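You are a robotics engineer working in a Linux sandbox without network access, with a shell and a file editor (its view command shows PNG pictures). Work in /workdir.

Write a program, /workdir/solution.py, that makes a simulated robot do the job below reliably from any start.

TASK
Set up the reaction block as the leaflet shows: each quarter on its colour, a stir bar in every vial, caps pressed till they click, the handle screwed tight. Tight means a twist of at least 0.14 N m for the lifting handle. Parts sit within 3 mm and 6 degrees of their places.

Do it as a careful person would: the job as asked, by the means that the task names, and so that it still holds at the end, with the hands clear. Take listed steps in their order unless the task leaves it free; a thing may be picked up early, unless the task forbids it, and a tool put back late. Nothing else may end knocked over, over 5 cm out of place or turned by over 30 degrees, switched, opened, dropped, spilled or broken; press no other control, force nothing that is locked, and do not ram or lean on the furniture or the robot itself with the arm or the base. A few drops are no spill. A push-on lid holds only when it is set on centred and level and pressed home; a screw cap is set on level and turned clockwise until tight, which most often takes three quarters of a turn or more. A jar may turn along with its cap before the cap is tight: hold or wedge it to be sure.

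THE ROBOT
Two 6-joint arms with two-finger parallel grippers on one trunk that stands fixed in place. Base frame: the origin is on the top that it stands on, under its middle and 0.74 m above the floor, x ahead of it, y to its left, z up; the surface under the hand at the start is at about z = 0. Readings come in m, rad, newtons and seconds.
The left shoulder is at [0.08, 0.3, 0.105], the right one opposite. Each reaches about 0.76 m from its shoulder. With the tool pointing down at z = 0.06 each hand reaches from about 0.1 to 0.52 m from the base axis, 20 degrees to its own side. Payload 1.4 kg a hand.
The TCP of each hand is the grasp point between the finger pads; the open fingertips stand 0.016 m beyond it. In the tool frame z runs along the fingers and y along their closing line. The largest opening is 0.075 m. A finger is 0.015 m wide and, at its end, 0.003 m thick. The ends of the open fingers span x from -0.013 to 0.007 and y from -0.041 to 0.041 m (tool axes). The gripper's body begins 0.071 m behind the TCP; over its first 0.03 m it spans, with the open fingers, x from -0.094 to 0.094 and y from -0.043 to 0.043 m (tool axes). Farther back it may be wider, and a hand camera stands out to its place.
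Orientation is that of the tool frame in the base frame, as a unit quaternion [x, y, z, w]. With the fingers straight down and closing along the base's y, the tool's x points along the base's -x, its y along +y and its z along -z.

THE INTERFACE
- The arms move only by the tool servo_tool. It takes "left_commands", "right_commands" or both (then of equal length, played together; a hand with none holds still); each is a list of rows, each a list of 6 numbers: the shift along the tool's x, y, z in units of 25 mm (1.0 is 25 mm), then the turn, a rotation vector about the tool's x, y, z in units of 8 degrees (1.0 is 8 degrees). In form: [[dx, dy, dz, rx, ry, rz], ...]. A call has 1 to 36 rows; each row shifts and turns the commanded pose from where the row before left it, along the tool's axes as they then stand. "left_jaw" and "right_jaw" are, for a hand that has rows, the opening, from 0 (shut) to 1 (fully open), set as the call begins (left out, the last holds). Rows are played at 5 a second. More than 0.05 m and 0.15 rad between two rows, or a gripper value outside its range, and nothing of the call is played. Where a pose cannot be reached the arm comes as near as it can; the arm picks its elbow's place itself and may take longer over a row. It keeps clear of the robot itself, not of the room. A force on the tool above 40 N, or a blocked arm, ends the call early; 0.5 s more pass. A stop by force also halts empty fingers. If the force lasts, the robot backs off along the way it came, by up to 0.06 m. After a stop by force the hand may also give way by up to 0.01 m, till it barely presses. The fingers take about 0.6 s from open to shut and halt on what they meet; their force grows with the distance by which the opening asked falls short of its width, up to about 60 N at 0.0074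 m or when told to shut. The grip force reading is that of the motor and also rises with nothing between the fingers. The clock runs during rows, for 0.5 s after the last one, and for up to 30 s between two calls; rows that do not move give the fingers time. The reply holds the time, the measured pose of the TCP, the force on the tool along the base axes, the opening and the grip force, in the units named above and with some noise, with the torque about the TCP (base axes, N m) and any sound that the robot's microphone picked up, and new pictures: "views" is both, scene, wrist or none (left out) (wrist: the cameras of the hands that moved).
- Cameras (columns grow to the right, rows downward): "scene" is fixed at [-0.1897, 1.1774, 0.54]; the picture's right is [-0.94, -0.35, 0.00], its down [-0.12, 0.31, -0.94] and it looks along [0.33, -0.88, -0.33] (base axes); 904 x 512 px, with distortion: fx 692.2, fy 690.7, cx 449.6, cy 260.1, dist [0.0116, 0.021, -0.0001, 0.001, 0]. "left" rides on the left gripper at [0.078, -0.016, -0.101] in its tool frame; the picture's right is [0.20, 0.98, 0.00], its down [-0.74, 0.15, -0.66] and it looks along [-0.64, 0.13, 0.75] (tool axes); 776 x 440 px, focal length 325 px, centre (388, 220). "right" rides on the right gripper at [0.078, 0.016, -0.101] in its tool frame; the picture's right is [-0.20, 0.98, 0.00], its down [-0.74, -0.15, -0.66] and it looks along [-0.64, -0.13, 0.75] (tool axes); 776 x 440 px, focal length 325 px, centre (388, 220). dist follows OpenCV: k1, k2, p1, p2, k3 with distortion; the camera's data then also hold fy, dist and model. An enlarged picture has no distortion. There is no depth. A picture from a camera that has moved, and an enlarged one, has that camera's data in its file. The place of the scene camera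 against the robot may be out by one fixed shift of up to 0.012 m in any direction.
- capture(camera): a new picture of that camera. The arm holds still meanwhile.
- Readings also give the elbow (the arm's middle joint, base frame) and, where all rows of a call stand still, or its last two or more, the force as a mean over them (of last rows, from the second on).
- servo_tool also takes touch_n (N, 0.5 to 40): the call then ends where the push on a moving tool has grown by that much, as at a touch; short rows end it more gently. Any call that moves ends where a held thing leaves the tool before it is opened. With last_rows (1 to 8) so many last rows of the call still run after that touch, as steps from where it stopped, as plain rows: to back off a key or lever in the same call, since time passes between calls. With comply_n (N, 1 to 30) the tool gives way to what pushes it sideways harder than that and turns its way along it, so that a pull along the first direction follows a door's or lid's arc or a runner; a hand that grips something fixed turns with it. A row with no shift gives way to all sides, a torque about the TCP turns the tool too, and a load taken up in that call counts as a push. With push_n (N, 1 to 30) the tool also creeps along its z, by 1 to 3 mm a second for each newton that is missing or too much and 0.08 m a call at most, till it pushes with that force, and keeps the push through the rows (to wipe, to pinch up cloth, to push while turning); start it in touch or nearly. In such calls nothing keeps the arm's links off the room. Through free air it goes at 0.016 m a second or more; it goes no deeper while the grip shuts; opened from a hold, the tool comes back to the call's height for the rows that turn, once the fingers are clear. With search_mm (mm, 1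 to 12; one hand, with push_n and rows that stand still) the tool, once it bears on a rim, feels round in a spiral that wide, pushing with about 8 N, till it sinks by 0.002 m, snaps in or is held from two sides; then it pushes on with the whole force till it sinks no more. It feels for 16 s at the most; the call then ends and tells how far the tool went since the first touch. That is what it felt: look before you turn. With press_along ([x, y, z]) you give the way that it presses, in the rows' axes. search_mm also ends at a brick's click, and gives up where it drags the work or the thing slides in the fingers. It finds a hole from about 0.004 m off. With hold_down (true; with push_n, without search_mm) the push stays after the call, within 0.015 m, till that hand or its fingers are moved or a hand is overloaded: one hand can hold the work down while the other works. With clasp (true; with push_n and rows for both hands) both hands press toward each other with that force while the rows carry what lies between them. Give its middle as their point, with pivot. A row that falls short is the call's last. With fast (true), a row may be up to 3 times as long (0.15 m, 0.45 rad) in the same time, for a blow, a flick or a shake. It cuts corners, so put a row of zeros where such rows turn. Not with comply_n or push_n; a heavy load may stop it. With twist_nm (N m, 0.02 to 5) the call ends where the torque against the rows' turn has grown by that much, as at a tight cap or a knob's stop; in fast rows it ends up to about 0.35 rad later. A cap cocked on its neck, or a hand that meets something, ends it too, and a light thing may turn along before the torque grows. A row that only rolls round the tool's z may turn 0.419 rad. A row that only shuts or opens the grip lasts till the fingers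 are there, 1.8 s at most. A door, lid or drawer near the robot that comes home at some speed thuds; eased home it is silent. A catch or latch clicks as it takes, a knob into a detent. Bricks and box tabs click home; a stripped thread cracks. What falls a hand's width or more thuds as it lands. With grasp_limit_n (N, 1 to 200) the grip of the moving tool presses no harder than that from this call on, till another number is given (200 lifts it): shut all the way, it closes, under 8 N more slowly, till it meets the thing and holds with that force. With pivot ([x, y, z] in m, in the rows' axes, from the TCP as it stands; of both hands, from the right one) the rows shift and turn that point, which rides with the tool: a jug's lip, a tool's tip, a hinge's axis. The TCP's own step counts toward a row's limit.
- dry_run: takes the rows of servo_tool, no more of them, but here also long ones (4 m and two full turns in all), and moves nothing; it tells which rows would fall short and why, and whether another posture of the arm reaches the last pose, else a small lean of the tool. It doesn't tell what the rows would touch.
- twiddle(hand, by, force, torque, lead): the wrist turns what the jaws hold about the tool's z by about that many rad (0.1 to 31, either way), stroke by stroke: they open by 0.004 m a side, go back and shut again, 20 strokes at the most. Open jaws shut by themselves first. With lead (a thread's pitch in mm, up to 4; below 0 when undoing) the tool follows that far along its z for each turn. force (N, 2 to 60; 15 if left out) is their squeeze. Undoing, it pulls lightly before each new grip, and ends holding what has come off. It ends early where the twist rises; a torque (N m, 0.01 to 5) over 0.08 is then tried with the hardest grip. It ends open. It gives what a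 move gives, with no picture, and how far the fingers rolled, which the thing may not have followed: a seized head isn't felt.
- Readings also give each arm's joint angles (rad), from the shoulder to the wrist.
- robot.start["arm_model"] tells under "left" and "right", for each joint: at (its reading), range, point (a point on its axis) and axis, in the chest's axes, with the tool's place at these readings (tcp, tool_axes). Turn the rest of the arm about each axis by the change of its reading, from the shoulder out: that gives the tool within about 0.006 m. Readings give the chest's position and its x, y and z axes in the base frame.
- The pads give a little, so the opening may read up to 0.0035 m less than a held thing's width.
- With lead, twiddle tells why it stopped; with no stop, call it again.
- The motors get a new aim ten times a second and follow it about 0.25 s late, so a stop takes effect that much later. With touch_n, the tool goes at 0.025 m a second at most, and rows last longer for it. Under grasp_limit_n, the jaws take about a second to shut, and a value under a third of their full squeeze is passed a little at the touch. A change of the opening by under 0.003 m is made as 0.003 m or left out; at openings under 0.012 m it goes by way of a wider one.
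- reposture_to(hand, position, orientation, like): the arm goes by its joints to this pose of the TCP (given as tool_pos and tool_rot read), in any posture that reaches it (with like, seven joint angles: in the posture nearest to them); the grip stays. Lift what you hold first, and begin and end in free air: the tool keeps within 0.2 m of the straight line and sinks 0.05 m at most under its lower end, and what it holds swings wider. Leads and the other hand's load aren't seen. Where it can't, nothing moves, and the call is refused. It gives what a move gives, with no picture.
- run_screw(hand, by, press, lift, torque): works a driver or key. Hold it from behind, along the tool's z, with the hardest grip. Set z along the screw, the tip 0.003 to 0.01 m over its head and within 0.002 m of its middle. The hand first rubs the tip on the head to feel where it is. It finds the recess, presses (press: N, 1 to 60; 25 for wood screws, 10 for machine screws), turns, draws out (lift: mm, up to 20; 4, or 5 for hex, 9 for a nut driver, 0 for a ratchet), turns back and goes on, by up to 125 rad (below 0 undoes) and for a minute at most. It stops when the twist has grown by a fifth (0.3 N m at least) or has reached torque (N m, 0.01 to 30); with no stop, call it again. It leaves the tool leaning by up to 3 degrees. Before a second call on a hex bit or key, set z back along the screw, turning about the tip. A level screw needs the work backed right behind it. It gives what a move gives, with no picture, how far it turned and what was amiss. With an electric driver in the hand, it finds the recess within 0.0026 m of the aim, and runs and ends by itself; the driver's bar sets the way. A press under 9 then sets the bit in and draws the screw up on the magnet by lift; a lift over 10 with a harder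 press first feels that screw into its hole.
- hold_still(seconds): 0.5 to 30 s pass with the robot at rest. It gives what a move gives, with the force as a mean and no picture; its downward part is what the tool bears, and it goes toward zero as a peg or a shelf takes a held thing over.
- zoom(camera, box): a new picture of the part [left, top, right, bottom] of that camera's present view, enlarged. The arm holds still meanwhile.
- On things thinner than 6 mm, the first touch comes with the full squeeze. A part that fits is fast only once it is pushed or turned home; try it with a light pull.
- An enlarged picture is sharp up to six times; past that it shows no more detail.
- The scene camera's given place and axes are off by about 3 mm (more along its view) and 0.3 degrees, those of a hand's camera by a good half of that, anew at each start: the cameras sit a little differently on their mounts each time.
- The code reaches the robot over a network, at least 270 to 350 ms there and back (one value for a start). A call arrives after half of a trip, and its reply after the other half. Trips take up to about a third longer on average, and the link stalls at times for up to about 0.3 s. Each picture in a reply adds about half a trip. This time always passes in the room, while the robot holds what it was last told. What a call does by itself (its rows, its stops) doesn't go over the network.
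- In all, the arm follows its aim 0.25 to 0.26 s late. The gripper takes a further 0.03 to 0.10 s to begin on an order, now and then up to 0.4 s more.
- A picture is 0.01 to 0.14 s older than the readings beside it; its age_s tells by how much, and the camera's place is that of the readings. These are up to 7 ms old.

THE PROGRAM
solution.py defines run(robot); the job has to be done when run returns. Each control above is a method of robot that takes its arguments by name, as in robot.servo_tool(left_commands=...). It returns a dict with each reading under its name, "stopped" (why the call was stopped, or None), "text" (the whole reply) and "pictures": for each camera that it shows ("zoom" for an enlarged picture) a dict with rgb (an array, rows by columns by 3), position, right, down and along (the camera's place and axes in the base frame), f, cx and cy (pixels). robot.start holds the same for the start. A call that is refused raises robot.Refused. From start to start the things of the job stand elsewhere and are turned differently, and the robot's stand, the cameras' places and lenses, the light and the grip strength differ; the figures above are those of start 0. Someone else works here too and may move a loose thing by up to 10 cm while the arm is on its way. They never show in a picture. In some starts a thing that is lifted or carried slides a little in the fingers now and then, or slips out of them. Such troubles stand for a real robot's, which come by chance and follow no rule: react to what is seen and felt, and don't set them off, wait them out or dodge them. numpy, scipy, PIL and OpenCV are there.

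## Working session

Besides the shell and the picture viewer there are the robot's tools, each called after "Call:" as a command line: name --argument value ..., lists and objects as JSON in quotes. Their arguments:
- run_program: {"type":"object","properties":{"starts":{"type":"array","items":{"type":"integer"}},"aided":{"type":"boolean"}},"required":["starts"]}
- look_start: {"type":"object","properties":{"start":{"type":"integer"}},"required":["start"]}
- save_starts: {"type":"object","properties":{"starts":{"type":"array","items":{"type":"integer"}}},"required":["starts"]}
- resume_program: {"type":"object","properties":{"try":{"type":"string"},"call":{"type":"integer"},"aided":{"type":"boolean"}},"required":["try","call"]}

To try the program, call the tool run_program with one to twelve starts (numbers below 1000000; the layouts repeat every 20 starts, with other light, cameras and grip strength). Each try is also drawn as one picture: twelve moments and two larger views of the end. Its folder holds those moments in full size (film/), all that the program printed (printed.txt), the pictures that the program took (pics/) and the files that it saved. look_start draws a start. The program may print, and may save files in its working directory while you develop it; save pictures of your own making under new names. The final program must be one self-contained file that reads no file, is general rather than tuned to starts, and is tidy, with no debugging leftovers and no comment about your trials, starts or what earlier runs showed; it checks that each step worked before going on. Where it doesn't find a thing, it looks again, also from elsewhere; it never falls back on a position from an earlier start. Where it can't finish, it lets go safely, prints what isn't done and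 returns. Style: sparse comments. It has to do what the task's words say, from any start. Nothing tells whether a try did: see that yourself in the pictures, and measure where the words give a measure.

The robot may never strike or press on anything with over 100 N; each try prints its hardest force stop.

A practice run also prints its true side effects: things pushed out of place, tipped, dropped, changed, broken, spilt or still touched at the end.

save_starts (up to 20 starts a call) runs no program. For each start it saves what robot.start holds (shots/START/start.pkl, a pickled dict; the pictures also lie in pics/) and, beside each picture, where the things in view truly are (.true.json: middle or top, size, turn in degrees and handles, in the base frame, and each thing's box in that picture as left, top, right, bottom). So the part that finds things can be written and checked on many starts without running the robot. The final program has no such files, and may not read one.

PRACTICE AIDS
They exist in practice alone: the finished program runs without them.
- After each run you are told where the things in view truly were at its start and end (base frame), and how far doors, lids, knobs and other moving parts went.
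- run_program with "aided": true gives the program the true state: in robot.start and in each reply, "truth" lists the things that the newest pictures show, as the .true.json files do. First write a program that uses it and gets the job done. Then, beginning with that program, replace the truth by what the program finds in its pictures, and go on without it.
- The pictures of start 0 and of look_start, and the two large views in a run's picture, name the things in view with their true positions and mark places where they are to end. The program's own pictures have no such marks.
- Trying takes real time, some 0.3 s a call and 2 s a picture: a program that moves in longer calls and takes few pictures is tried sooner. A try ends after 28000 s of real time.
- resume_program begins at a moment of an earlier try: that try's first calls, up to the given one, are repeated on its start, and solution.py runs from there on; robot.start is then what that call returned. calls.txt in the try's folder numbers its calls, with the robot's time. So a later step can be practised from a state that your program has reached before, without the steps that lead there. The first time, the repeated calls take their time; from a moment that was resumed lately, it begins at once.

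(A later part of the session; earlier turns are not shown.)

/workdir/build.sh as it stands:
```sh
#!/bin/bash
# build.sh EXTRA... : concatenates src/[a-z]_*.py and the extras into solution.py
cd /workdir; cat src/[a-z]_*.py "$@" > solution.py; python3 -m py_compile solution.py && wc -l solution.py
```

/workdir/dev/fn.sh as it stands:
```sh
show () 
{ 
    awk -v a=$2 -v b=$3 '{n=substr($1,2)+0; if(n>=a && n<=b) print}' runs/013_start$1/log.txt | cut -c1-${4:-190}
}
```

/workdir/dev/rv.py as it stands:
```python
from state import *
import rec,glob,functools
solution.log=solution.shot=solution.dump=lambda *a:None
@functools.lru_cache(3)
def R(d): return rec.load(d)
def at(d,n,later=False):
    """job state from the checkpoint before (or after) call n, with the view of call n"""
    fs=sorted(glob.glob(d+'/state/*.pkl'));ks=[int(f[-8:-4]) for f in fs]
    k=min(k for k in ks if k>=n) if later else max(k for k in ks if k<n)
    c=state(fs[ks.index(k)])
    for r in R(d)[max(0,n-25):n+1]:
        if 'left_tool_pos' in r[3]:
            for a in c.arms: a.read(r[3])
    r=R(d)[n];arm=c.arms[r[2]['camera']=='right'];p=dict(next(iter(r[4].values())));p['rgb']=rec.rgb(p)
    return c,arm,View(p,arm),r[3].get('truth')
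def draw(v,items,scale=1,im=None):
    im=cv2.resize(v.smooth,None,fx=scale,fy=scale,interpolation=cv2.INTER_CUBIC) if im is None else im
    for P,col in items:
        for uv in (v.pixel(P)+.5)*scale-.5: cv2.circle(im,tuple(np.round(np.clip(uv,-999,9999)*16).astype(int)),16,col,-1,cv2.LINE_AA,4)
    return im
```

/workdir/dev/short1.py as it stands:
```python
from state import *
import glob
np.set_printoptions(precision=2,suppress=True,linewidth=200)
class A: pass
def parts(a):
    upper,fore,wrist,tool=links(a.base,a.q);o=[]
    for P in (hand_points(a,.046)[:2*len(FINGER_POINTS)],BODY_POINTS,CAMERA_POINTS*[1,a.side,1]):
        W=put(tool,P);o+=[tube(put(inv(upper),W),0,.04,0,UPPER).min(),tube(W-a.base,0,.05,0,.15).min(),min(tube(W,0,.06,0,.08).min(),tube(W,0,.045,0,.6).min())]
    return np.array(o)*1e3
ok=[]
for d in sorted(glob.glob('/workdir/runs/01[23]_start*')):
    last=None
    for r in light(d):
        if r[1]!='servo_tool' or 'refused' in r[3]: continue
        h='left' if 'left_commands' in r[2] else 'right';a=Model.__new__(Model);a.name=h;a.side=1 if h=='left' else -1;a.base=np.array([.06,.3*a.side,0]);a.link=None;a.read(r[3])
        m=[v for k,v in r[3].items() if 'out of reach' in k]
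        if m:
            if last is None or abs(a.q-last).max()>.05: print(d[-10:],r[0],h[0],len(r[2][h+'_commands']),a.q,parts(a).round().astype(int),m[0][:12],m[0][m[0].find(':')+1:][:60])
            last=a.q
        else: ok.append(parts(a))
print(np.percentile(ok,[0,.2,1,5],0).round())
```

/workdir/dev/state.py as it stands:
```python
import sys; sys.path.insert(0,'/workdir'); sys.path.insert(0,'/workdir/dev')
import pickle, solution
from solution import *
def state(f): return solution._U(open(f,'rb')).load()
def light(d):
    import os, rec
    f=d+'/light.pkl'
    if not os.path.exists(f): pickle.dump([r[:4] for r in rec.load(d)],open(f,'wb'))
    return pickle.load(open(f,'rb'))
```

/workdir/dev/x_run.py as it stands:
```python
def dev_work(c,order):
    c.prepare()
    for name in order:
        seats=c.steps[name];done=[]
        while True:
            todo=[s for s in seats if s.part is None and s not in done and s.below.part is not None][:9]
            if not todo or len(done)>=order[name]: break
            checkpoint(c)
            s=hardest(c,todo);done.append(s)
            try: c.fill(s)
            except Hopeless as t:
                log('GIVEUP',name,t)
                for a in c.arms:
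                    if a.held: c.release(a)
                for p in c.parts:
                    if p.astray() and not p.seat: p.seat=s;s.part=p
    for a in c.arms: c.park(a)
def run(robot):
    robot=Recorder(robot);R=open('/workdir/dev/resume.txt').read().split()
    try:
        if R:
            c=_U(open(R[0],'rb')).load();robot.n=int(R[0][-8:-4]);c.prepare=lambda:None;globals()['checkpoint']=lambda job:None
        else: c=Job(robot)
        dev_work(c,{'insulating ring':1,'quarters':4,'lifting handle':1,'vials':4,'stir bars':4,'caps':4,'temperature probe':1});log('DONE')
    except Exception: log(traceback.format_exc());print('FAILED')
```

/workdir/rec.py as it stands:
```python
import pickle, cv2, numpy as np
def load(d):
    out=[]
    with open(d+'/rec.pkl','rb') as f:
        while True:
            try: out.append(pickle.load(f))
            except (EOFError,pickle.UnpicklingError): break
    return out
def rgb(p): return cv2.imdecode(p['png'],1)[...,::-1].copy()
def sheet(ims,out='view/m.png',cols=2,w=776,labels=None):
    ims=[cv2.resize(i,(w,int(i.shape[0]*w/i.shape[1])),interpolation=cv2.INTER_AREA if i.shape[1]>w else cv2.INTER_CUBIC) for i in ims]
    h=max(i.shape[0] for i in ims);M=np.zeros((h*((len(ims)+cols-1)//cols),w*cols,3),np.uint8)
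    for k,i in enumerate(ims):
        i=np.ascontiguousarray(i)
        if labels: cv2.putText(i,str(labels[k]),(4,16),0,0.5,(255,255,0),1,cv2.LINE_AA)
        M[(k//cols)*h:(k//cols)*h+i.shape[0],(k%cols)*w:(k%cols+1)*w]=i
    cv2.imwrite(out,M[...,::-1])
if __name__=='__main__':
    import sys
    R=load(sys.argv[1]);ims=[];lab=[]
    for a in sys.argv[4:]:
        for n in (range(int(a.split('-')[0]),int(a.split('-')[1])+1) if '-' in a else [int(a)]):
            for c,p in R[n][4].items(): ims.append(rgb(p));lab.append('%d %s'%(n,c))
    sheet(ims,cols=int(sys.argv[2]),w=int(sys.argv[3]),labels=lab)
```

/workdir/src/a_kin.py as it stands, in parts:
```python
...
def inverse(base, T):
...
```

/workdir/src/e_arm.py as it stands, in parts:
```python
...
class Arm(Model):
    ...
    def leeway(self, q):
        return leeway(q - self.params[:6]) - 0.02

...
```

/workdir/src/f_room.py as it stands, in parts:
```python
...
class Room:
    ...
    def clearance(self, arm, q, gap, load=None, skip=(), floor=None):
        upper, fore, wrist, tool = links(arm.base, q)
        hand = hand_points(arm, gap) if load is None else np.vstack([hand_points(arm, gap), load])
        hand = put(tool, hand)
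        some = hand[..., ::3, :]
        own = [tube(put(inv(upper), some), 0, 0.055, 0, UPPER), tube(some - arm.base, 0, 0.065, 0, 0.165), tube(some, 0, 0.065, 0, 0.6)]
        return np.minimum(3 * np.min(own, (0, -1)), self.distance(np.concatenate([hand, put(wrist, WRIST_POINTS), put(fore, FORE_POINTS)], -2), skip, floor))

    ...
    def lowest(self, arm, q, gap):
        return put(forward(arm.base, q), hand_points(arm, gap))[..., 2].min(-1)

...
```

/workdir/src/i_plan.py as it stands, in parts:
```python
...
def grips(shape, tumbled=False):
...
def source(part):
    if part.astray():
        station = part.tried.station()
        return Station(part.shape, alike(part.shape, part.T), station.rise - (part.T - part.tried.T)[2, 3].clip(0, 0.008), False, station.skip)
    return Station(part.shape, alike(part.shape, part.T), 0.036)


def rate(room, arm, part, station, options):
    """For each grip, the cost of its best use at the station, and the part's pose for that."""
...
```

```bash
cd /workdir; ./build.sh src/dbg.py dev/x_run.py; cd dev; python3 short1.py | grep -v "joint 4" | cut -c1-200; . ./fn.sh; cd ..; show 0 620 650 150 | grep -v align
```

```text
2354 solution.py
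013_start0 634 r 5 [ 0.3  -0.58  2.43  1.26  0.04  0.54] [ 11  14 185  19  15 188  36  21 143] row 3 (row 3  the arm would meet the robot's body; short by 0.009 m and 0
013_start0 645 r 5 [ 0.21 -0.54  2.35  1.37  0.07  0.52] [  9  11 193  28  16 196  41  37 146] row 2 (row 2  the arm would meet the robot's body; short by 0.014 m and 0
013_start2 505 r 7 [ 1.01 -0.46  2.17  0.44 -0.08 -0.02] [238 218 130 195 150 132 139 130 127] row 5 (row 5  the arm would meet the robot's body; short by 0.01 m and 0.
013_start3 440 r 5 [0.73 0.39 1.24 1.37 0.28 2.05] [201 276 211 174 280 219 263 372 256] row 4 (row 4  joint 6 at its end (1 is at the shoulder); short by 0.004 m
013_start4 556 r 5 [ 0.1  -0.7   2.6   0.63 -0.08  0.17] [ 75 105 261  73  70 254  26  14 212] row 3 (row 3  the arm would meet the robot's body; short by 0.008 m and 0
013_start4 594 r 5 [-0.25 -0.53  2.51  0.66  0.12 -0.05] [ 99 123 310  97  84 307  15  24 259] row 4 (row 4  the arm would meet the robot's body; short by 0.004 m and 0
013_start9 115 l 4 [-0.31 -0.41  2.37  0.95 -0.07  0.2 ] [ 83 101 221  90  94 227   9   9 234] row 3 (row 3  the arm would meet the robot's body; short by 0.004 m and 0
013_start9 652 l 4 [-1.37 -0.38  2.39  0.91  0.01  0.01] [ 88 108  29  93 101  36  11  12 119] row 1 (row 1  the arm would meet the robot's body; short by 0.005 m and 0
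[[ 11.  14.  -1.  19.  14.   6.   9.   7.  15.]
 [ 50.  49.  13.  53.  43.  20.  14.  15.  27.]
 [ 71.  79.  46.  71.  65.  46.  29.  33.  52.]
 [105. 103. 102. 111. 101.  93.  56.  75.  91.]]
[622 1275 cpu100] sink 0 [-0.358  0.633  1.007] [ 4.1   1.6   4.1  -0.11  0.01  0.  ]
[623 1277 cpu100] press 4 [ 0.892 -0.844  0.305] [-0.214 -0.226 -0.05 ] [-0.2  -0.6   3.4  -0.04 -0.01  0.02] 0.0323
[624 1278 cpu100] press 7 [ 0.99  -0.944 -0.466] [-0.367 -0.222 -0.025] [ 0.7   0.3   6.3  -0.01  0.    0.  ] 0.0323
[625 1279 cpu100] press 10 [ 1.046 -1.08  -1.042] [-0.388 -0.373 -0.   ] [ 2.7   1.5  11.   -0.05 -0.09  0.03] 0.0323
[626 1280 cpu100] press 13 [ 1.276 -0.578 -1.633] [-0.254 -0.408  0.004] [ 0.3  -0.5  12.5  -0.07 -0.08  0.01] 0.0323
[627 1282 cpu100] HEARD snap
[627 1282 cpu100] press 16 [ 0.428 -1.265 -2.798] [-0.322 -0.198 -0.106] [ 0.3  -0.2  14.6   0.   -0.17 -0.03] 0.0323
[631 1287 cpu101] verify [-0.975  0.49  -0.367] [  0.478 -20.165] 0.9162 45 ([0.268, 0.05, 0.137], 0)
[631 1287 cpu101] PLAN Cap orange 2.0956 right [ 142.389 -248.907   11.294] tilt 15.0  [225.076  -4.464 130.339]
[633 1291 cpu101] inspect Cap (np.float64(0.9174360380018355), 47) [ 0.047  2.735 -0.412 16.69  14.908  0.031] TR [125.5 296.3 126.1] tilt 0/16
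[635 1294 cpu101] inspect Cap (np.float64(0.9113332140698128), 46) [ 0.34   0.036  0.146 -3.358 -3.097 -0.405] TR [125.2 296.2 126. ] tilt 0/17
[640 1300 cpu101] at grasp [ 8.882  5.397 51.961] [ 8.882  5.397 51.961] [ 1.    1.5   1.4   0.02  0.02 -0.05]
[642 1302 cpu101] TROUBLE the grip failed
[642 1302 cpu103] PLAN Cap orange 3.3515 right [ 142.844 -246.212   11.049] tilt 22.5  [225.076  -4.464 130.339]
[644 1305 cpu103] inspect Cap (np.float64(0.9111111111111111), 42) [ -0.582  -0.99   -1.241 -63.971   7.972   0.42 ] TR [125.7 296.8 127.2] tilt 0/17
[645 1307 cpu103] TROUBLE the arm fell short
[645 1307 cpu105] PLAN Cap orange 3.4832 right [ 142.308 -246.836    9.809] tilt 15.0  [225.076  -4.464 130.339]
[646 1310 cpu105] TROUBLE the arm fell short
[646 1310 cpu106] PLAN Cap orange 3.4832 right [ 142.308 -246.836    9.809] tilt 15.0  [225.076  -4.464 130.339]
[647 1312 cpu106] TROUBLE the arm fell short
[647 1312 cpu108] PLAN Cap orange 3.4832 right [ 142.308 -246.836    9.809] tilt 15.0  [225.076  -4.464 130.339]
[648 1315 cpu108] TROUBLE the arm fell short
[648 1315 cpu109] PLAN Cap orange 3.4832 right [ 142.308 -246.836    9.809] tilt 15.0  [225.076  -4.464 130.339]
[649 1318 cpu109] TROUBLE the arm fell short
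[649 1318 cpu111] PLAN Cap orange 3.4832 right [ 142.308 -246.836    9.809] tilt 15.0  [225.076  -4.464 130.339]
[650 1320 cpu111] TROUBLE the arm fell short
[650 1320 cpu113] PLAN Cap orange 3.4832 right [ 142.308 -246.836    9.809] tilt 15.0  [225.076  -4.464 130.339]
```

```bash
cd /workdir/dev; cat > cap0.py <<'EOF'
from rv import *
np.set_printoptions(precision=2,suppress=True,linewidth=200)
import glob
c=state(sorted(glob.glob('/workdir/runs/013_start0/state/*.pkl'))[-2])
for p in c.parts: p.tried=None
for a in c.arms: a.failed=[]
cap=[p for p in c.parts if isinstance(p.shape,Cap) and not p.seat][0];print(cap.T)
G=grips(cap.shape)
for a in c.arms:
    cost,poses=rate(c,a,cap,source(cap),G);print(a.name,cost)
a=c.arms[0]
st=source(cap)
for g in G[5:11]:
    T=st.poses@g.T;q=inverse(a.base,T);ok=a.leeway(q)>0
    print(np.degrees(np.arccos(-g.T[2,2])).round(),ok.sum(),(c.lowest(a,q[ok],g.opening)-st.floor)*1e3,c.clearance(a,q[ok],g.opening,skip=[cap],floor=-.012)*1e3)
print(st.floor)
EOF
python3 cap0.py
```

```text
[[ 0.95  0.   -0.3   0.14]
 [ 0.    1.    0.01 -0.25]
 [ 0.3  -0.01  0.95  0.01]
 [ 0.    0.    0.    1.  ]]
left [inf inf inf inf inf inf inf inf inf inf inf inf inf inf]
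right [inf inf inf inf inf inf inf inf inf inf inf inf inf inf]
0.0 0 [] []
8.0 0 [] []
15.0 0 [] []
23.0 6 [-0.82 -1.18 -1.3  -1.18 -0.83 -0.26] [-42.05 -44.11 -44.2  -39.58 -32.08 -26.41]
30.0 11 [ 0.54 -0.23 -0.79 -1.13 -1.22 -1.08 -0.7  -0.1   0.7   1.69  2.83] [-22.18 -28.36 -31.58 -37.04 -46.87 -37.7   -4.72  -8.85 -12.74 -15.94 -15.48]
38.0 13 [-0.3  -1.21 -1.92 -2.42 -2.69 -2.73 -2.52 -2.09 -1.43 -0.83 -4.21 -6.48 -7.57] [-11.89  -9.19 -14.96 -18.92 -23.97 -33.51 -38.72  -5.49 -12.38 -19.35 -23.98 -28.05 -22.38]
0.0008253350974185437
```

```bash
cd /workdir/dev; cat >> cap0.py <<'EOF'
g=G[9];T=st.poses@g.T;q=inverse(a.base,T);ok=a.leeway(q)>0
print(q[ok])
allp=c.parts+c.fixtures
for p in allp:
    if p is cap: continue
    d=c.clearance(a,q[ok],g.opening,skip=[x for x in allp if x is not p],floor=-.5)*1e3
    if d.min()<10: print(type(p.shape).__name__,p.middle,d)
EOF
python3 cap0.py | tail -18; ls ../runs/013_start0/shot | tail -12
```

```text
15.0 0 [] []
23.0 6 [-0.82 -1.18 -1.3  -1.18 -0.83 -0.26] [-42.05 -44.11 -44.2  -39.58 -32.08 -26.41]
30.0 11 [ 0.54 -0.23 -0.79 -1.13 -1.22 -1.08 -0.7  -0.1   0.7   1.69  2.83] [-22.18 -28.36 -31.58 -37.04 -46.87 -37.7   -4.72  -8.85 -12.74 -15.94 -15.48]
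38.0 13 [-0.3  -1.21 -1.92 -2.42 -2.69 -2.73 -2.52 -2.09 -1.43 -0.83 -4.21 -6.48 -7.57] [-11.89  -9.19 -14.96 -18.92 -23.97 -33.51 -38.72  -5.49 -12.38 -19.35 -23.98 -28.05 -22.38]
0.0008253350974185437
[[-1.46  0.93  0.89  0.92 -0.09  0.85]
 [-1.47  0.88  1.01  0.79 -0.03  0.69]
 [-1.48  0.84  1.09  0.7   0.05  0.53]
 [-1.5   0.82  1.14  0.63  0.14  0.37]
 [-1.51  0.81  1.18  0.59  0.23  0.21]
 [-1.53  0.81  1.18  0.57  0.32  0.04]
 [-1.54  0.82  1.17  0.58  0.42 -0.12]
 [-1.56  0.85  1.13  0.62  0.51 -0.3 ]
 [-1.57  0.89  1.06  0.7   0.6  -0.48]
 [-1.58  0.94  0.95  0.81  0.68 -0.68]
 [-1.59  1.03  0.8   0.98  0.74 -0.9 ]]
Post [0.  0.  0.3] [ 21.74  17.63  13.88   9.31   4.61  -0.12  -4.72  -8.85 -12.74 -15.94 -15.48]
Post [ 0.06 -0.3   0.07] [-22.18 -28.36 -31.58 -37.04 -46.87 -37.7  -34.93 -28.63 -24.78 -23.48 -24.79]
0601_inspect.jpg
0603_inspect.jpg
0615_register.jpg
0618_register.jpg
0631_verify.jpg
0633_inspect.jpg
0635_inspect.jpg
0644_inspect.jpg
0654_inspect.jpg
0667_register.jpg
0669_register.jpg
0678_verify.jpg
```

```bash
cd /workdir; cat rec.py | head -30; python3 rec.py runs/013_start0 2 776 26 28 22 24 >/dev/null
```

```text
import pickle, cv2, numpy as np
def load(d):
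    out=[]
    with open(d+'/rec.pkl','rb') as f:
        while True:
            try: out.append(pickle.load(f))
            except (EOFError,pickle.UnpicklingError): break
    return out
def rgb(p): return cv2.imdecode(p['png'],1)[...,::-1].copy()
def sheet(ims,out='view/m.png',cols=2,w=776,labels=None):
    ims=[cv2.resize(i,(w,int(i.shape[0]*w/i.shape[1])),interpolation=cv2.INTER_AREA if i.shape[1]>w else cv2.INTER_CUBIC) for i in ims]
    h=max(i.shape[0] for i in ims);M=np.zeros((h*((len(ims)+cols-1)//cols),w*cols,3),np.uint8)
    for k,i in enumerate(ims):
        i=np.ascontiguousarray(i)
        if labels: cv2.putText(i,str(labels[k]),(4,16),0,0.5,(255,255,0),1,cv2.LINE_AA)
        M[(k//cols)*h:(k//cols)*h+i.shape[0],(k%cols)*w:(k%cols+1)*w]=i
    cv2.imwrite(out,M[...,::-1])
if __name__=='__main__':
    import sys
    R=load(sys.argv[1]);ims=[];lab=[]
    for a in sys.argv[4:]:
        for n in (range(int(a.split('-')[0]),int(a.split('-')[1])+1) if '-' in a else [int(a)]):
            for c,p in R[n][4].items(): ims.append(rgb(p));lab.append('%d %s'%(n,c))
    sheet(ims,cols=int(sys.argv[2]),w=int(sys.argv[3]),labels=lab)
```

```bash
cd /workdir; ls; wc -l src/*.py dev/x_run.py; tail -5 /tmp/p0.txt /tmp/p1.txt
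```

```text
__pycache__
build.sh
dev
devlib.py
ed.py
layouts.txt
mont.py
old
pics
rec.py
runs
shots
solution.py
src
start0
view
   139 src/a_kin.py
   276 src/b_shapes.py
    77 src/c_view.py
   181 src/d_fit.py
    55 src/dbg.py
   236 src/e_arm.py
   140 src/f_room.py
   299 src/g_find.py
   165 src/h_cell.py
   233 src/i_plan.py
   528 src/j_job.py
    25 dev/x_run.py
  2354 total
```

```bash
cd /workdir; cat src/a_kin.py src/b_shapes.py
```

```text
import contextlib
import copy
import functools
import itertools

import cv2
import numpy as np
from scipy.optimize import least_squares
from scipy.spatial.transform import Rotation

DEG = np.pi / 180
EX, EY, EZ = np.eye(3)

# Arm joints: azimuth, shoulder, elbow, wrist pitch, wrist yaw, roll.
SHOULDER = (0.02, 0.1051)
UPPER, FORE, WRIST, TOOL = 0.264, (0.245, 0.06), 0.074, np.array([0.044, 0, 0.1663])
LOW = np.array([-2.5, -1.2, 0.72, -1.5, -1.45, -2.05])
HIGH = np.array([2.5, 2.0, 3.0, 1.536, 1.45, 2.05])
TOOL_AXES = np.array([[0.0, 0, 1], [0, 1, 0], [-1, 0, 0]])


def unit(v):
    return v / np.maximum(np.linalg.norm(v, axis=-1, keepdims=True), 1e-12)


def norm(v):
    return np.linalg.norm(v, axis=-1)


def wrap(a):
    return (a + np.pi) % (2 * np.pi) - np.pi


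def grid(*axes):
    return np.stack(np.meshgrid(*axes, indexing="ij"), -1).reshape(-1, len(axes)).astype(float)


def turn(v):
    return cv2.Rodrigues(np.asarray(v, float))[0]


def turn_of(R):
    return Rotation.from_matrix(R).as_rotvec()


def about(axis, angle):
    c, s = np.cos(angle), np.sin(angle)
    i, j = (axis + 1) % 3, (axis + 2) % 3
    R = np.zeros(np.shape(angle) + (3, 3))
    R[..., axis, axis] = 1
    R[..., i, i] = R[..., j, j] = c
    R[..., j, i], R[..., i, j] = s, -s
    return R


def pose(p=(0, 0, 0), R=np.eye(3)):
    T = np.zeros(np.broadcast_shapes(np.shape(p)[:-1], np.shape(R)[:-2]) + (4, 4))
    T[..., :3, :3], T[..., :3, 3], T[..., 3, 3] = R, p, 1
    return T


def spins(step, span=360):
    return pose(R=about(2, np.arange(0, span, step) * DEG))


def inv(T):
    return np.linalg.inv(T)


def put(T, P):
    return P @ np.swapaxes(T[..., :3, :3], -1, -2) + (T[..., None, :3, 3] if T.ndim > 2 else T[:3, 3])


def shifted(T, d):
    T = T.copy()
    T[..., :3, 3] += d
    return T


def nudged(T, x):
    return pose(T[:3, 3] + x[:3], turn(x[3:]) @ T[:3, :3])


def change(A, B):
    return np.r_[B[:3, 3] - A[:3, 3], turn_of(B[:3, :3] @ A[:3, :3].T)]


def yaw_of(T):
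    return np.arctan2(T[1, 0], T[0, 0])


def tilt_of(T):
    return np.arccos(np.clip(T[2, 2], -1, 1))


def heading(a):
    return np.stack([np.cos(a), np.sin(a), 0 * a], -1)


def links(base, q):
    """Poses of upper arm, forearm, wrist link and tool for joint angles q (..., 6)."""
    q = np.asarray(q, float)
    Z = about(2, q[..., 0])
    upper = pose(base + Z @ [SHOULDER[0], 0, SHOULDER[1]], Z @ about(1, q[..., 1]))
    fore = upper @ pose([0, 0, UPPER], about(1, q[..., 2] - np.pi / 2))
    wrist = fore @ pose([FORE[0], 0, FORE[1]], about(1, q[..., 3]))
    hand = wrist @ pose([WRIST, 0, 0], about(2, q[..., 4]) @ about(0, q[..., 5]))
    return upper, fore, wrist, hand @ pose(TOOL_AXES @ TOOL, TOOL_AXES)


def forward(base, q):
    return links(base, q)[3]


def inverse(base, T):
    W = T[..., :3, 3] - T[..., :3, :3] @ TOOL - base
    azimuth = np.arctan2(W[..., 1], W[..., 0])
    M = about(2, -azimuth) @ T[..., :3, :3] @ TOOL_AXES.T
    pitch = np.arctan2(-M[..., 2, 0], M[..., 0, 0])
    r = np.hypot(W[..., 0], W[..., 1]) - SHOULDER[0] - WRIST * np.cos(pitch)
    h = W[..., 2] - SHOULDER[1] + WRIST * np.sin(pitch)
    fore = np.hypot(*FORE)
    bend = np.arccos(np.clip((r * r + h * h - UPPER ** 2 - fore ** 2) / (2 * UPPER * fore), -1, 1))
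    shoulder = np.arctan2(r, h) - np.arctan2(fore * np.sin(bend), UPPER + fore * np.cos(bend))
    elbow = bend + np.arctan2(FORE[1], FORE[0])
    return np.stack([azimuth, shoulder, elbow, wrap(pitch - shoulder - elbow + np.pi / 2),
                     np.arcsin(np.clip(M[..., 1, 0], -1, 1)), np.arctan2(-M[..., 1, 2], M[..., 1, 1])], -1)


def leeway(q):
    return np.minimum(q - LOW, HIGH - q).min(-1)


def aimed(base, p, tilt=0.0, roll=0.0, side=0.0):
    """Tool pose at p, leaning away from the arm's base by tilt and to its left by side."""
    Z = about(2, np.arctan2(p[1] - base[1], p[0] - base[0]))
    return pose(p, Z @ about(1, -tilt) @ about(0, side) @ np.diag([-1.0, 1, -1]) @ about(2, roll))




def radius(P):
    return np.hypot(P[..., 0], P[..., 1])


def tube(P, inner, outer, low, high):
    r = radius(P)
    d = np.maximum(r - outer, np.maximum(low - P[..., 2], P[..., 2] - high))
    return np.maximum(d, inner - r) if inner else d


def block(P, low, high):
    return np.maximum(np.subtract(low, P), P - high).max(-1)


def circle(r, z, n, face, paint, centre=(0, 0), start=0.0, span=2 * np.pi):
    """An edge: points, tangents, the way (outward, upward) in which its face lies, and that face's paint."""
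    a = start + (np.arange(n) + 0.5) * span / n
    return heading(a) * r + [*centre, z], heading(a + np.pi / 2), heading(a) * face[0] + EZ * face[1], paint


def line(a, b, n, face, paint):
    a, b = np.array(a, float), np.array(b, float)
    return a + (b - a) * np.linspace(0.08, 0.92, n)[:, None], np.tile(unit(b - a), (n, 1)), np.tile(face, (n, 1)), paint


def flanks(eye, r, low, high, n, paint):
    a, half = np.arctan2(eye[1], eye[0]), np.arccos(min(1.0, r / max(radius(eye), 1e-6)))
    return [line(d * r + low * EZ, d * r + high * EZ, n, -d, paint) for d in heading(np.array([a - half, a + half]))]


INWARD, OUTWARD, UPWARD, DOWNWARD = (-1, 0), (1, 0), (0, 1), (0, -1)
QUADRANT = {"yellow": 0, "green": np.pi / 2, "blue": np.pi, "red": -np.pi / 2}
PLATE, FLOOR, RIM, POST, STUD = 0.066, 0.072, 0.084, 0.106, 0.118
PITCH_CIRCLE = 0.037


def spots(r, z, n):
    return circle(r, z, n, INWARD, None)[0]


class Shape:
    """Lean and spin say how far a resting part may be off its guess, and sway how far it may turn in the fingers.
    Drop is the height of its painted body, fall that from which it may be left to slide into its seat, and play its room there.
    Lead is how far it goes into the seat at first, and lies are the tilts and spins at which it can lie once it has fallen."""
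    opaque, symmetric, paint, lean, spin, sway, count = True, True, "steel", 4 * DEG, 1e-4, 1.2 * DEG, 1
    outer, height, drop, fall, play, squeeze, least = 0.0, 0.0, 0.0, 0.0, 0.001, 25, 0.85
    lead, bias, lies = 0.008, 0.0, [(90, 0)]

    def __init__(self, paint=None):
        self.paint = paint or self.paint
        self.middle = EZ * self.height / 2
        self.bound = np.hypot(self.outer, self.height / 2)

    def stencil(self):
        """Points of the top face, and points just beside it."""
        return spots(self.outer * 0.6, self.height - 0.002, 8), spots(self.outer + 0.005, self.height - 0.002, 12)

    def hides(self, P):
        return self.distance(P) < -0.0002


class Leaflet(Shape):
    """A board that leans back along x, with the origin in the middle of its foot."""
    outer, height = 0.33, 0.28

    def distance(self, P):
        return np.maximum(block(P, (0, -0.215, -0.1), (0.2, 0.215, self.height)), 0.48 * P[..., 2] - 0.877 * P[..., 0])


class Stirrer(Shape):
    outer, height, symmetric = 0.15, STUD, False

    def edges(self, eye):
        dots = [circle(0.013, FLOOR, 28, INWARD, c, 0.036 * heading(a + np.pi / 4)[:2]) for c, a in QUADRANT.items()]
        return dots + [circle(0.062, RIM - 0.002, 40, OUTWARD, "steel"), circle(0.066, RIM - 0.0003, 40, INWARD, "steel"),
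                       circle(0.008, POST - 0.001, 12, INWARD, "steel"), circle(0.002, STUD, 8, INWARD, "steel"),
                       *flanks(eye, 0.008, FLOOR + 0.012, POST, 6, "steel")]

    def distance(self, P):
        rim = np.maximum(tube(P, 0.062, 0.066, PLATE, RIM), (P[..., 2] - RIM + 0.064 - radius(P)) * 0.707)
        ribs = np.maximum(tube(P, 0, 0.062, PLATE, FLOOR + 0.008), np.minimum(abs(P[..., 0]), abs(P[..., 1])) - 0.0015)
        return np.minimum.reduce([block(P, (-0.125, -0.08, -0.1), (0.081, 0.08, 0.056)), tube(P, 0, 0.077, 0.05, PLATE),
                                  tube(P, 0, 0.066, 0.05, FLOOR), rim, ribs, tube(P, 0, 0.008, FLOOR, POST), tube(P, 0, 0.003, POST, STUD)])


class Ring(Shape):
    inner, outer, height, paint = 0.0666, 0.075, 0.028, "white"
    drop, fall, sway, squeeze, lies = height, 0.012, 5 * DEG, 50, [(12, 0), (24, 0)]

    def stencil(self):
        return spots(0.071, self.height, 24), np.vstack([spots(0.059, self.height, 16), spots(0.083, self.height, 16)])

    def edges(self, eye):
        return [circle(self.outer, 0.0275, 48, INWARD, "white"), circle(self.outer, 0.001, 48, UPWARD, "white"),
                circle(self.inner, 0.026, 48, OUTWARD, "white"), circle(self.inner, 0.0017, 48, UPWARD, "white"),
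                *flanks(eye, self.outer, 0, self.height, 4, "white")]

    def distance(self, P):
        return np.maximum(tube(P, self.inner, self.outer, 0, self.height), (P[..., 2] - 0.026 + self.inner - radius(P)) * 0.707)


class Quarter(Shape):
    """Its origin lies under the vial hole, its x points away from the holder's axis."""
    outer, height, symmetric = 0.044, 0.034, False
    arc, flat, nose, bore, depth = 0.0609, 0.0019, 0.0095, 0.0142, 0.029
    socket, drop, lean, spin = np.array([0.0061, -0.0298]), height, 6 * DEG, 8 * DEG
    fall, sway, squeeze, lead, bias, lies = 0.005, 5 * DEG, 45, 0.011, 0.001, [(90, 135), (90, -135), (180, 0), (90, 0)]

    def stencil(self):
        P = grid(np.arange(-0.036, 0.037, 0.006), np.arange(-0.051, 0.052, 0.006), [self.height])
        d = self.outline(P)
        return P[(d < -0.002) & (radius(P) > self.bore + 0.002)][::2], P[(d > 0.002) & (d < 0.007)][::2]

    def outline(self, P):
        Q = P + EX * PITCH_CIRCLE
        return np.maximum.reduce([radius(Q) - self.arc, self.nose - Q[..., 0], self.flat - (Q[..., 0] - abs(Q[..., 1])) * 0.7071])

    def corners(self):
        far, near = np.sqrt(self.arc ** 2 - self.flat ** 2), self.nose * np.sqrt(2) - self.flat
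        P = np.array([[near, self.flat, 0], [far, self.flat, 0], [self.flat, far, 0], [self.flat, near, 0]])
        return P @ about(2, np.pi / 4) - EX * PITCH_CIRCLE

    def edges(self, eye):
        C, top, half, paint = self.corners() + EZ * 0.0003, EZ * 0.0333, np.pi / 4 - np.arcsin(self.flat / self.arc), self.paint
        out = [circle(self.arc, z, 14, face, paint, (-PITCH_CIRCLE, 0), -half, 2 * half) for z, face in ((0.0003, UPWARD), (0.0336, INWARD))]
        out += [circle(self.bore, 0.0325, 24, OUTWARD, paint)]
        for i, j, n in ((0, 1, 10), (2, 3, 10), (3, 0, 3)):
            out += [line(C[i], C[j], n, EZ, paint), line(C[i] + top, C[j] + top, n, np.cross(EZ, unit(C[j] - C[i])), paint)]
        out += [line(c, c + top, 5, -unit(c), paint) for c in C]
        if paint == "red":
            out += [circle(0.0025, 0.0325, 10, OUTWARD, paint, self.socket)]
        return out

    def distance(self, P):
        body = np.maximum.reduce([self.outline(P), -P[..., 2], P[..., 2] - 0.0336])
        r = np.minimum(radius(P) - self.bore, radius(P[..., :2] - self.socket) - 0.0025 if self.paint == "red" else 1)
        hole = np.minimum(r, (r + 0.0325 - P[..., 2]) * 0.707)
        return np.maximum(body, -np.maximum(hole, self.height - self.depth - P[..., 2]))


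class Handle(Shape):
    outer, height, shaft, neck, paint = 0.014, 0.074, 0.007, 0.0566, "black"
    drop, play, squeeze, lies = height - neck, 0.0002, 35, [(83.5, 0), (180, 0)]

    def edges(self, eye):
        return [circle(0.0118, self.height, 20, INWARD, "black"), circle(0.0134, self.neck, 24, UPWARD, "black"),
                circle(self.shaft, 0, 20, UPWARD, "steel"), circle(self.shaft, 0.0135, 20, UPWARD, "steel"),
                *flanks(eye, 0.0137, self.neck, 0.071, 5, "black"), *flanks(eye, self.shaft, 0, self.neck, 14, "steel")]

    def distance(self, P):
        return np.minimum(tube(P, 0, self.shaft, 0, 0.07), tube(P, 0, 0.0134, self.neck, self.height))


class Probe(Shape):
    outer, height, rod, neck, paint = 0.0065, 0.1, 0.002, 0.0768, "orange"
    drop, fall, lies = height - neck, 0.012, [(87, 0)]

    def edges(self, eye):
        return [circle(self.outer, 0.098, 16, INWARD, "orange"), circle(self.outer, self.neck, 16, UPWARD, "orange"),
                *flanks(eye, self.outer, self.neck, self.height, 8, "orange"), *flanks(eye, self.rod, 0, self.neck, 18, "steel")]

    def distance(self, P):
        return np.minimum(tube(P, 0, self.rod, 0, self.height), tube(P, 0, self.outer, self.neck, 0.098))


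class Vial(Shape):
    outer, height, label, opaque, paint = 0.0137, 0.0617, (0.0378, 0.0478), False, "label"
    count, lean, fall = 4, 1.5 * DEG, 0.017

    def edges(self, eye):
        return [circle(0.0139, self.label[0], 28, UPWARD, "band"), circle(0.0139, self.label[1], 28, DOWNWARD, "band"),
                circle(self.outer, self.height, 24, INWARD, "glass"), circle(0.0126, 0.001, 20, INWARD, "glass"),
                *flanks(eye, 0.0139, *self.label, 4, "band"), *flanks(eye, self.outer, 0, self.height, 12, "glass")]

    def distance(self, P):
        return tube(P, 0, self.outer, 0, self.height)

    def hides(self, P):
        return tube(P, 0.0121, 0.0136, self.label[0] + 0.002, self.label[1] - 0.0003) < 0


class Cap(Shape):
    outer, height, paint = 0.0169, 0.012, "orange"
    count, lean, drop, play, squeeze, lies = 4, 8 * DEG, height, 0.0005, 35, [(90, 0), (180, 0)]

    def edges(self, eye):
        return [circle(self.outer, 0.0108, 28, INWARD, "orange"), circle(self.outer, 0.0003, 28, UPWARD, "orange"),
                *flanks(eye, self.outer, 0, self.height, 3, "orange")]

    def distance(self, P):
        return np.maximum(tube(P, 0, self.outer, 0, self.height), (radius(P) - self.outer + P[..., 2] - 0.0108) * 0.707)


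class Bar(Shape):
    """A short rod along y, with the origin in its middle."""
    outer, thick, symmetric, paint = 0.009, 0.0035, False, "label"
    count, lean, spin, drop, squeeze, least = 4, 2 * DEG, 10 * DEG, 0.002, 12, 1.36

    def stencil(self):
        return grid([0], np.linspace(-0.006, 0.006, 4), [0.001]), spots(1, 0, 12) * [0.008, 0.0135, 0]

    def edges(self, eye):
        R = about(0, -np.pi / 2)
        rod = [circle(0.0022, -self.outer, 10, UPWARD, "label"), circle(0.0022, self.outer, 10, DOWNWARD, "label"),
               *flanks(eye @ R, 0.0034, -0.007, 0.007, 8, "label")]
        return [(P @ R.T, along @ R.T, face @ R.T, paint) for P, along, face, paint in rod]

    def distance(self, P):
        return tube(P[..., [2, 0, 1]], 0, self.thick, -self.outer, self.outer)


class Post(Shape):
    def __init__(self, outer, height):
        self.outer, self.height = outer, height
        super().__init__()

    def distance(self, P):
        return tube(P, 0, self.outer, 0, self.height)


def doubts(shift, lean, spin=None, rise=None):
    return np.diag(np.array([shift, shift, rise or shift, lean, lean, spin or lean]) ** 2)


def moved_doubt(doubt, axes, offset):
    """A doubt given along these axes, as it is in the room's axes at a point that far off."""
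    A = np.kron(np.eye(2), axes)
    A[:3, 3:] = np.cross(axes.T, offset).T
    return A @ doubt @ A.T


class Part:
    """A thing with its pose: in the room, or in the frame of the tool that holds it."""

    def __init__(self, shape, T, doubt=None):
        self.shape, self.holder, self.local, self.seat, self.tried = shape, None, T, None, None
        self.doubt, self.gripped = self.resting_doubt() if doubt is None else doubt, None

    def resting_doubt(self):
        lean, spin = (self.shape.lean, self.shape.spin) if self.T[2, 2] > 0.5 else (3 * DEG, 8 * DEG)
        return moved_doubt(doubts(0.004, lean, spin), np.eye(3), self.T[:3, 3] - self.middle)

    @property
    def T(self):
        return self.holder.tool @ self.local if self.holder else self.local

    @T.setter
    def T(self, T):
        self.local = inv(self.holder.tool) @ T if self.holder else T

    @property
    def middle(self):
        return put(self.T, self.shape.middle)

    def pose_in(self, view):
        return view.tool @ self.local if self.holder is view.arm else self.T

    def nudge(self, x):
        self.T = nudged(self.T, x)

    def strayed(self):
        """How far a part in the hand has moved since it was gripped."""
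        return change(self.holder.tool @ self.gripped, self.T) if self.holder else np.zeros(6)

    def astray(self):
        """Whether it was let go over a seat and is still there, though not seated."""
        return bool(self.tried) and radius((self.T - self.tried.T)[:3, 3]) < 0.02 and self.T[2, 3] > self.tried.T[2, 3] - 0.01

    def hand_to(self, arm):
        T, self.holder = self.T, arm
        self.T = T
        self.gripped = self.local
```

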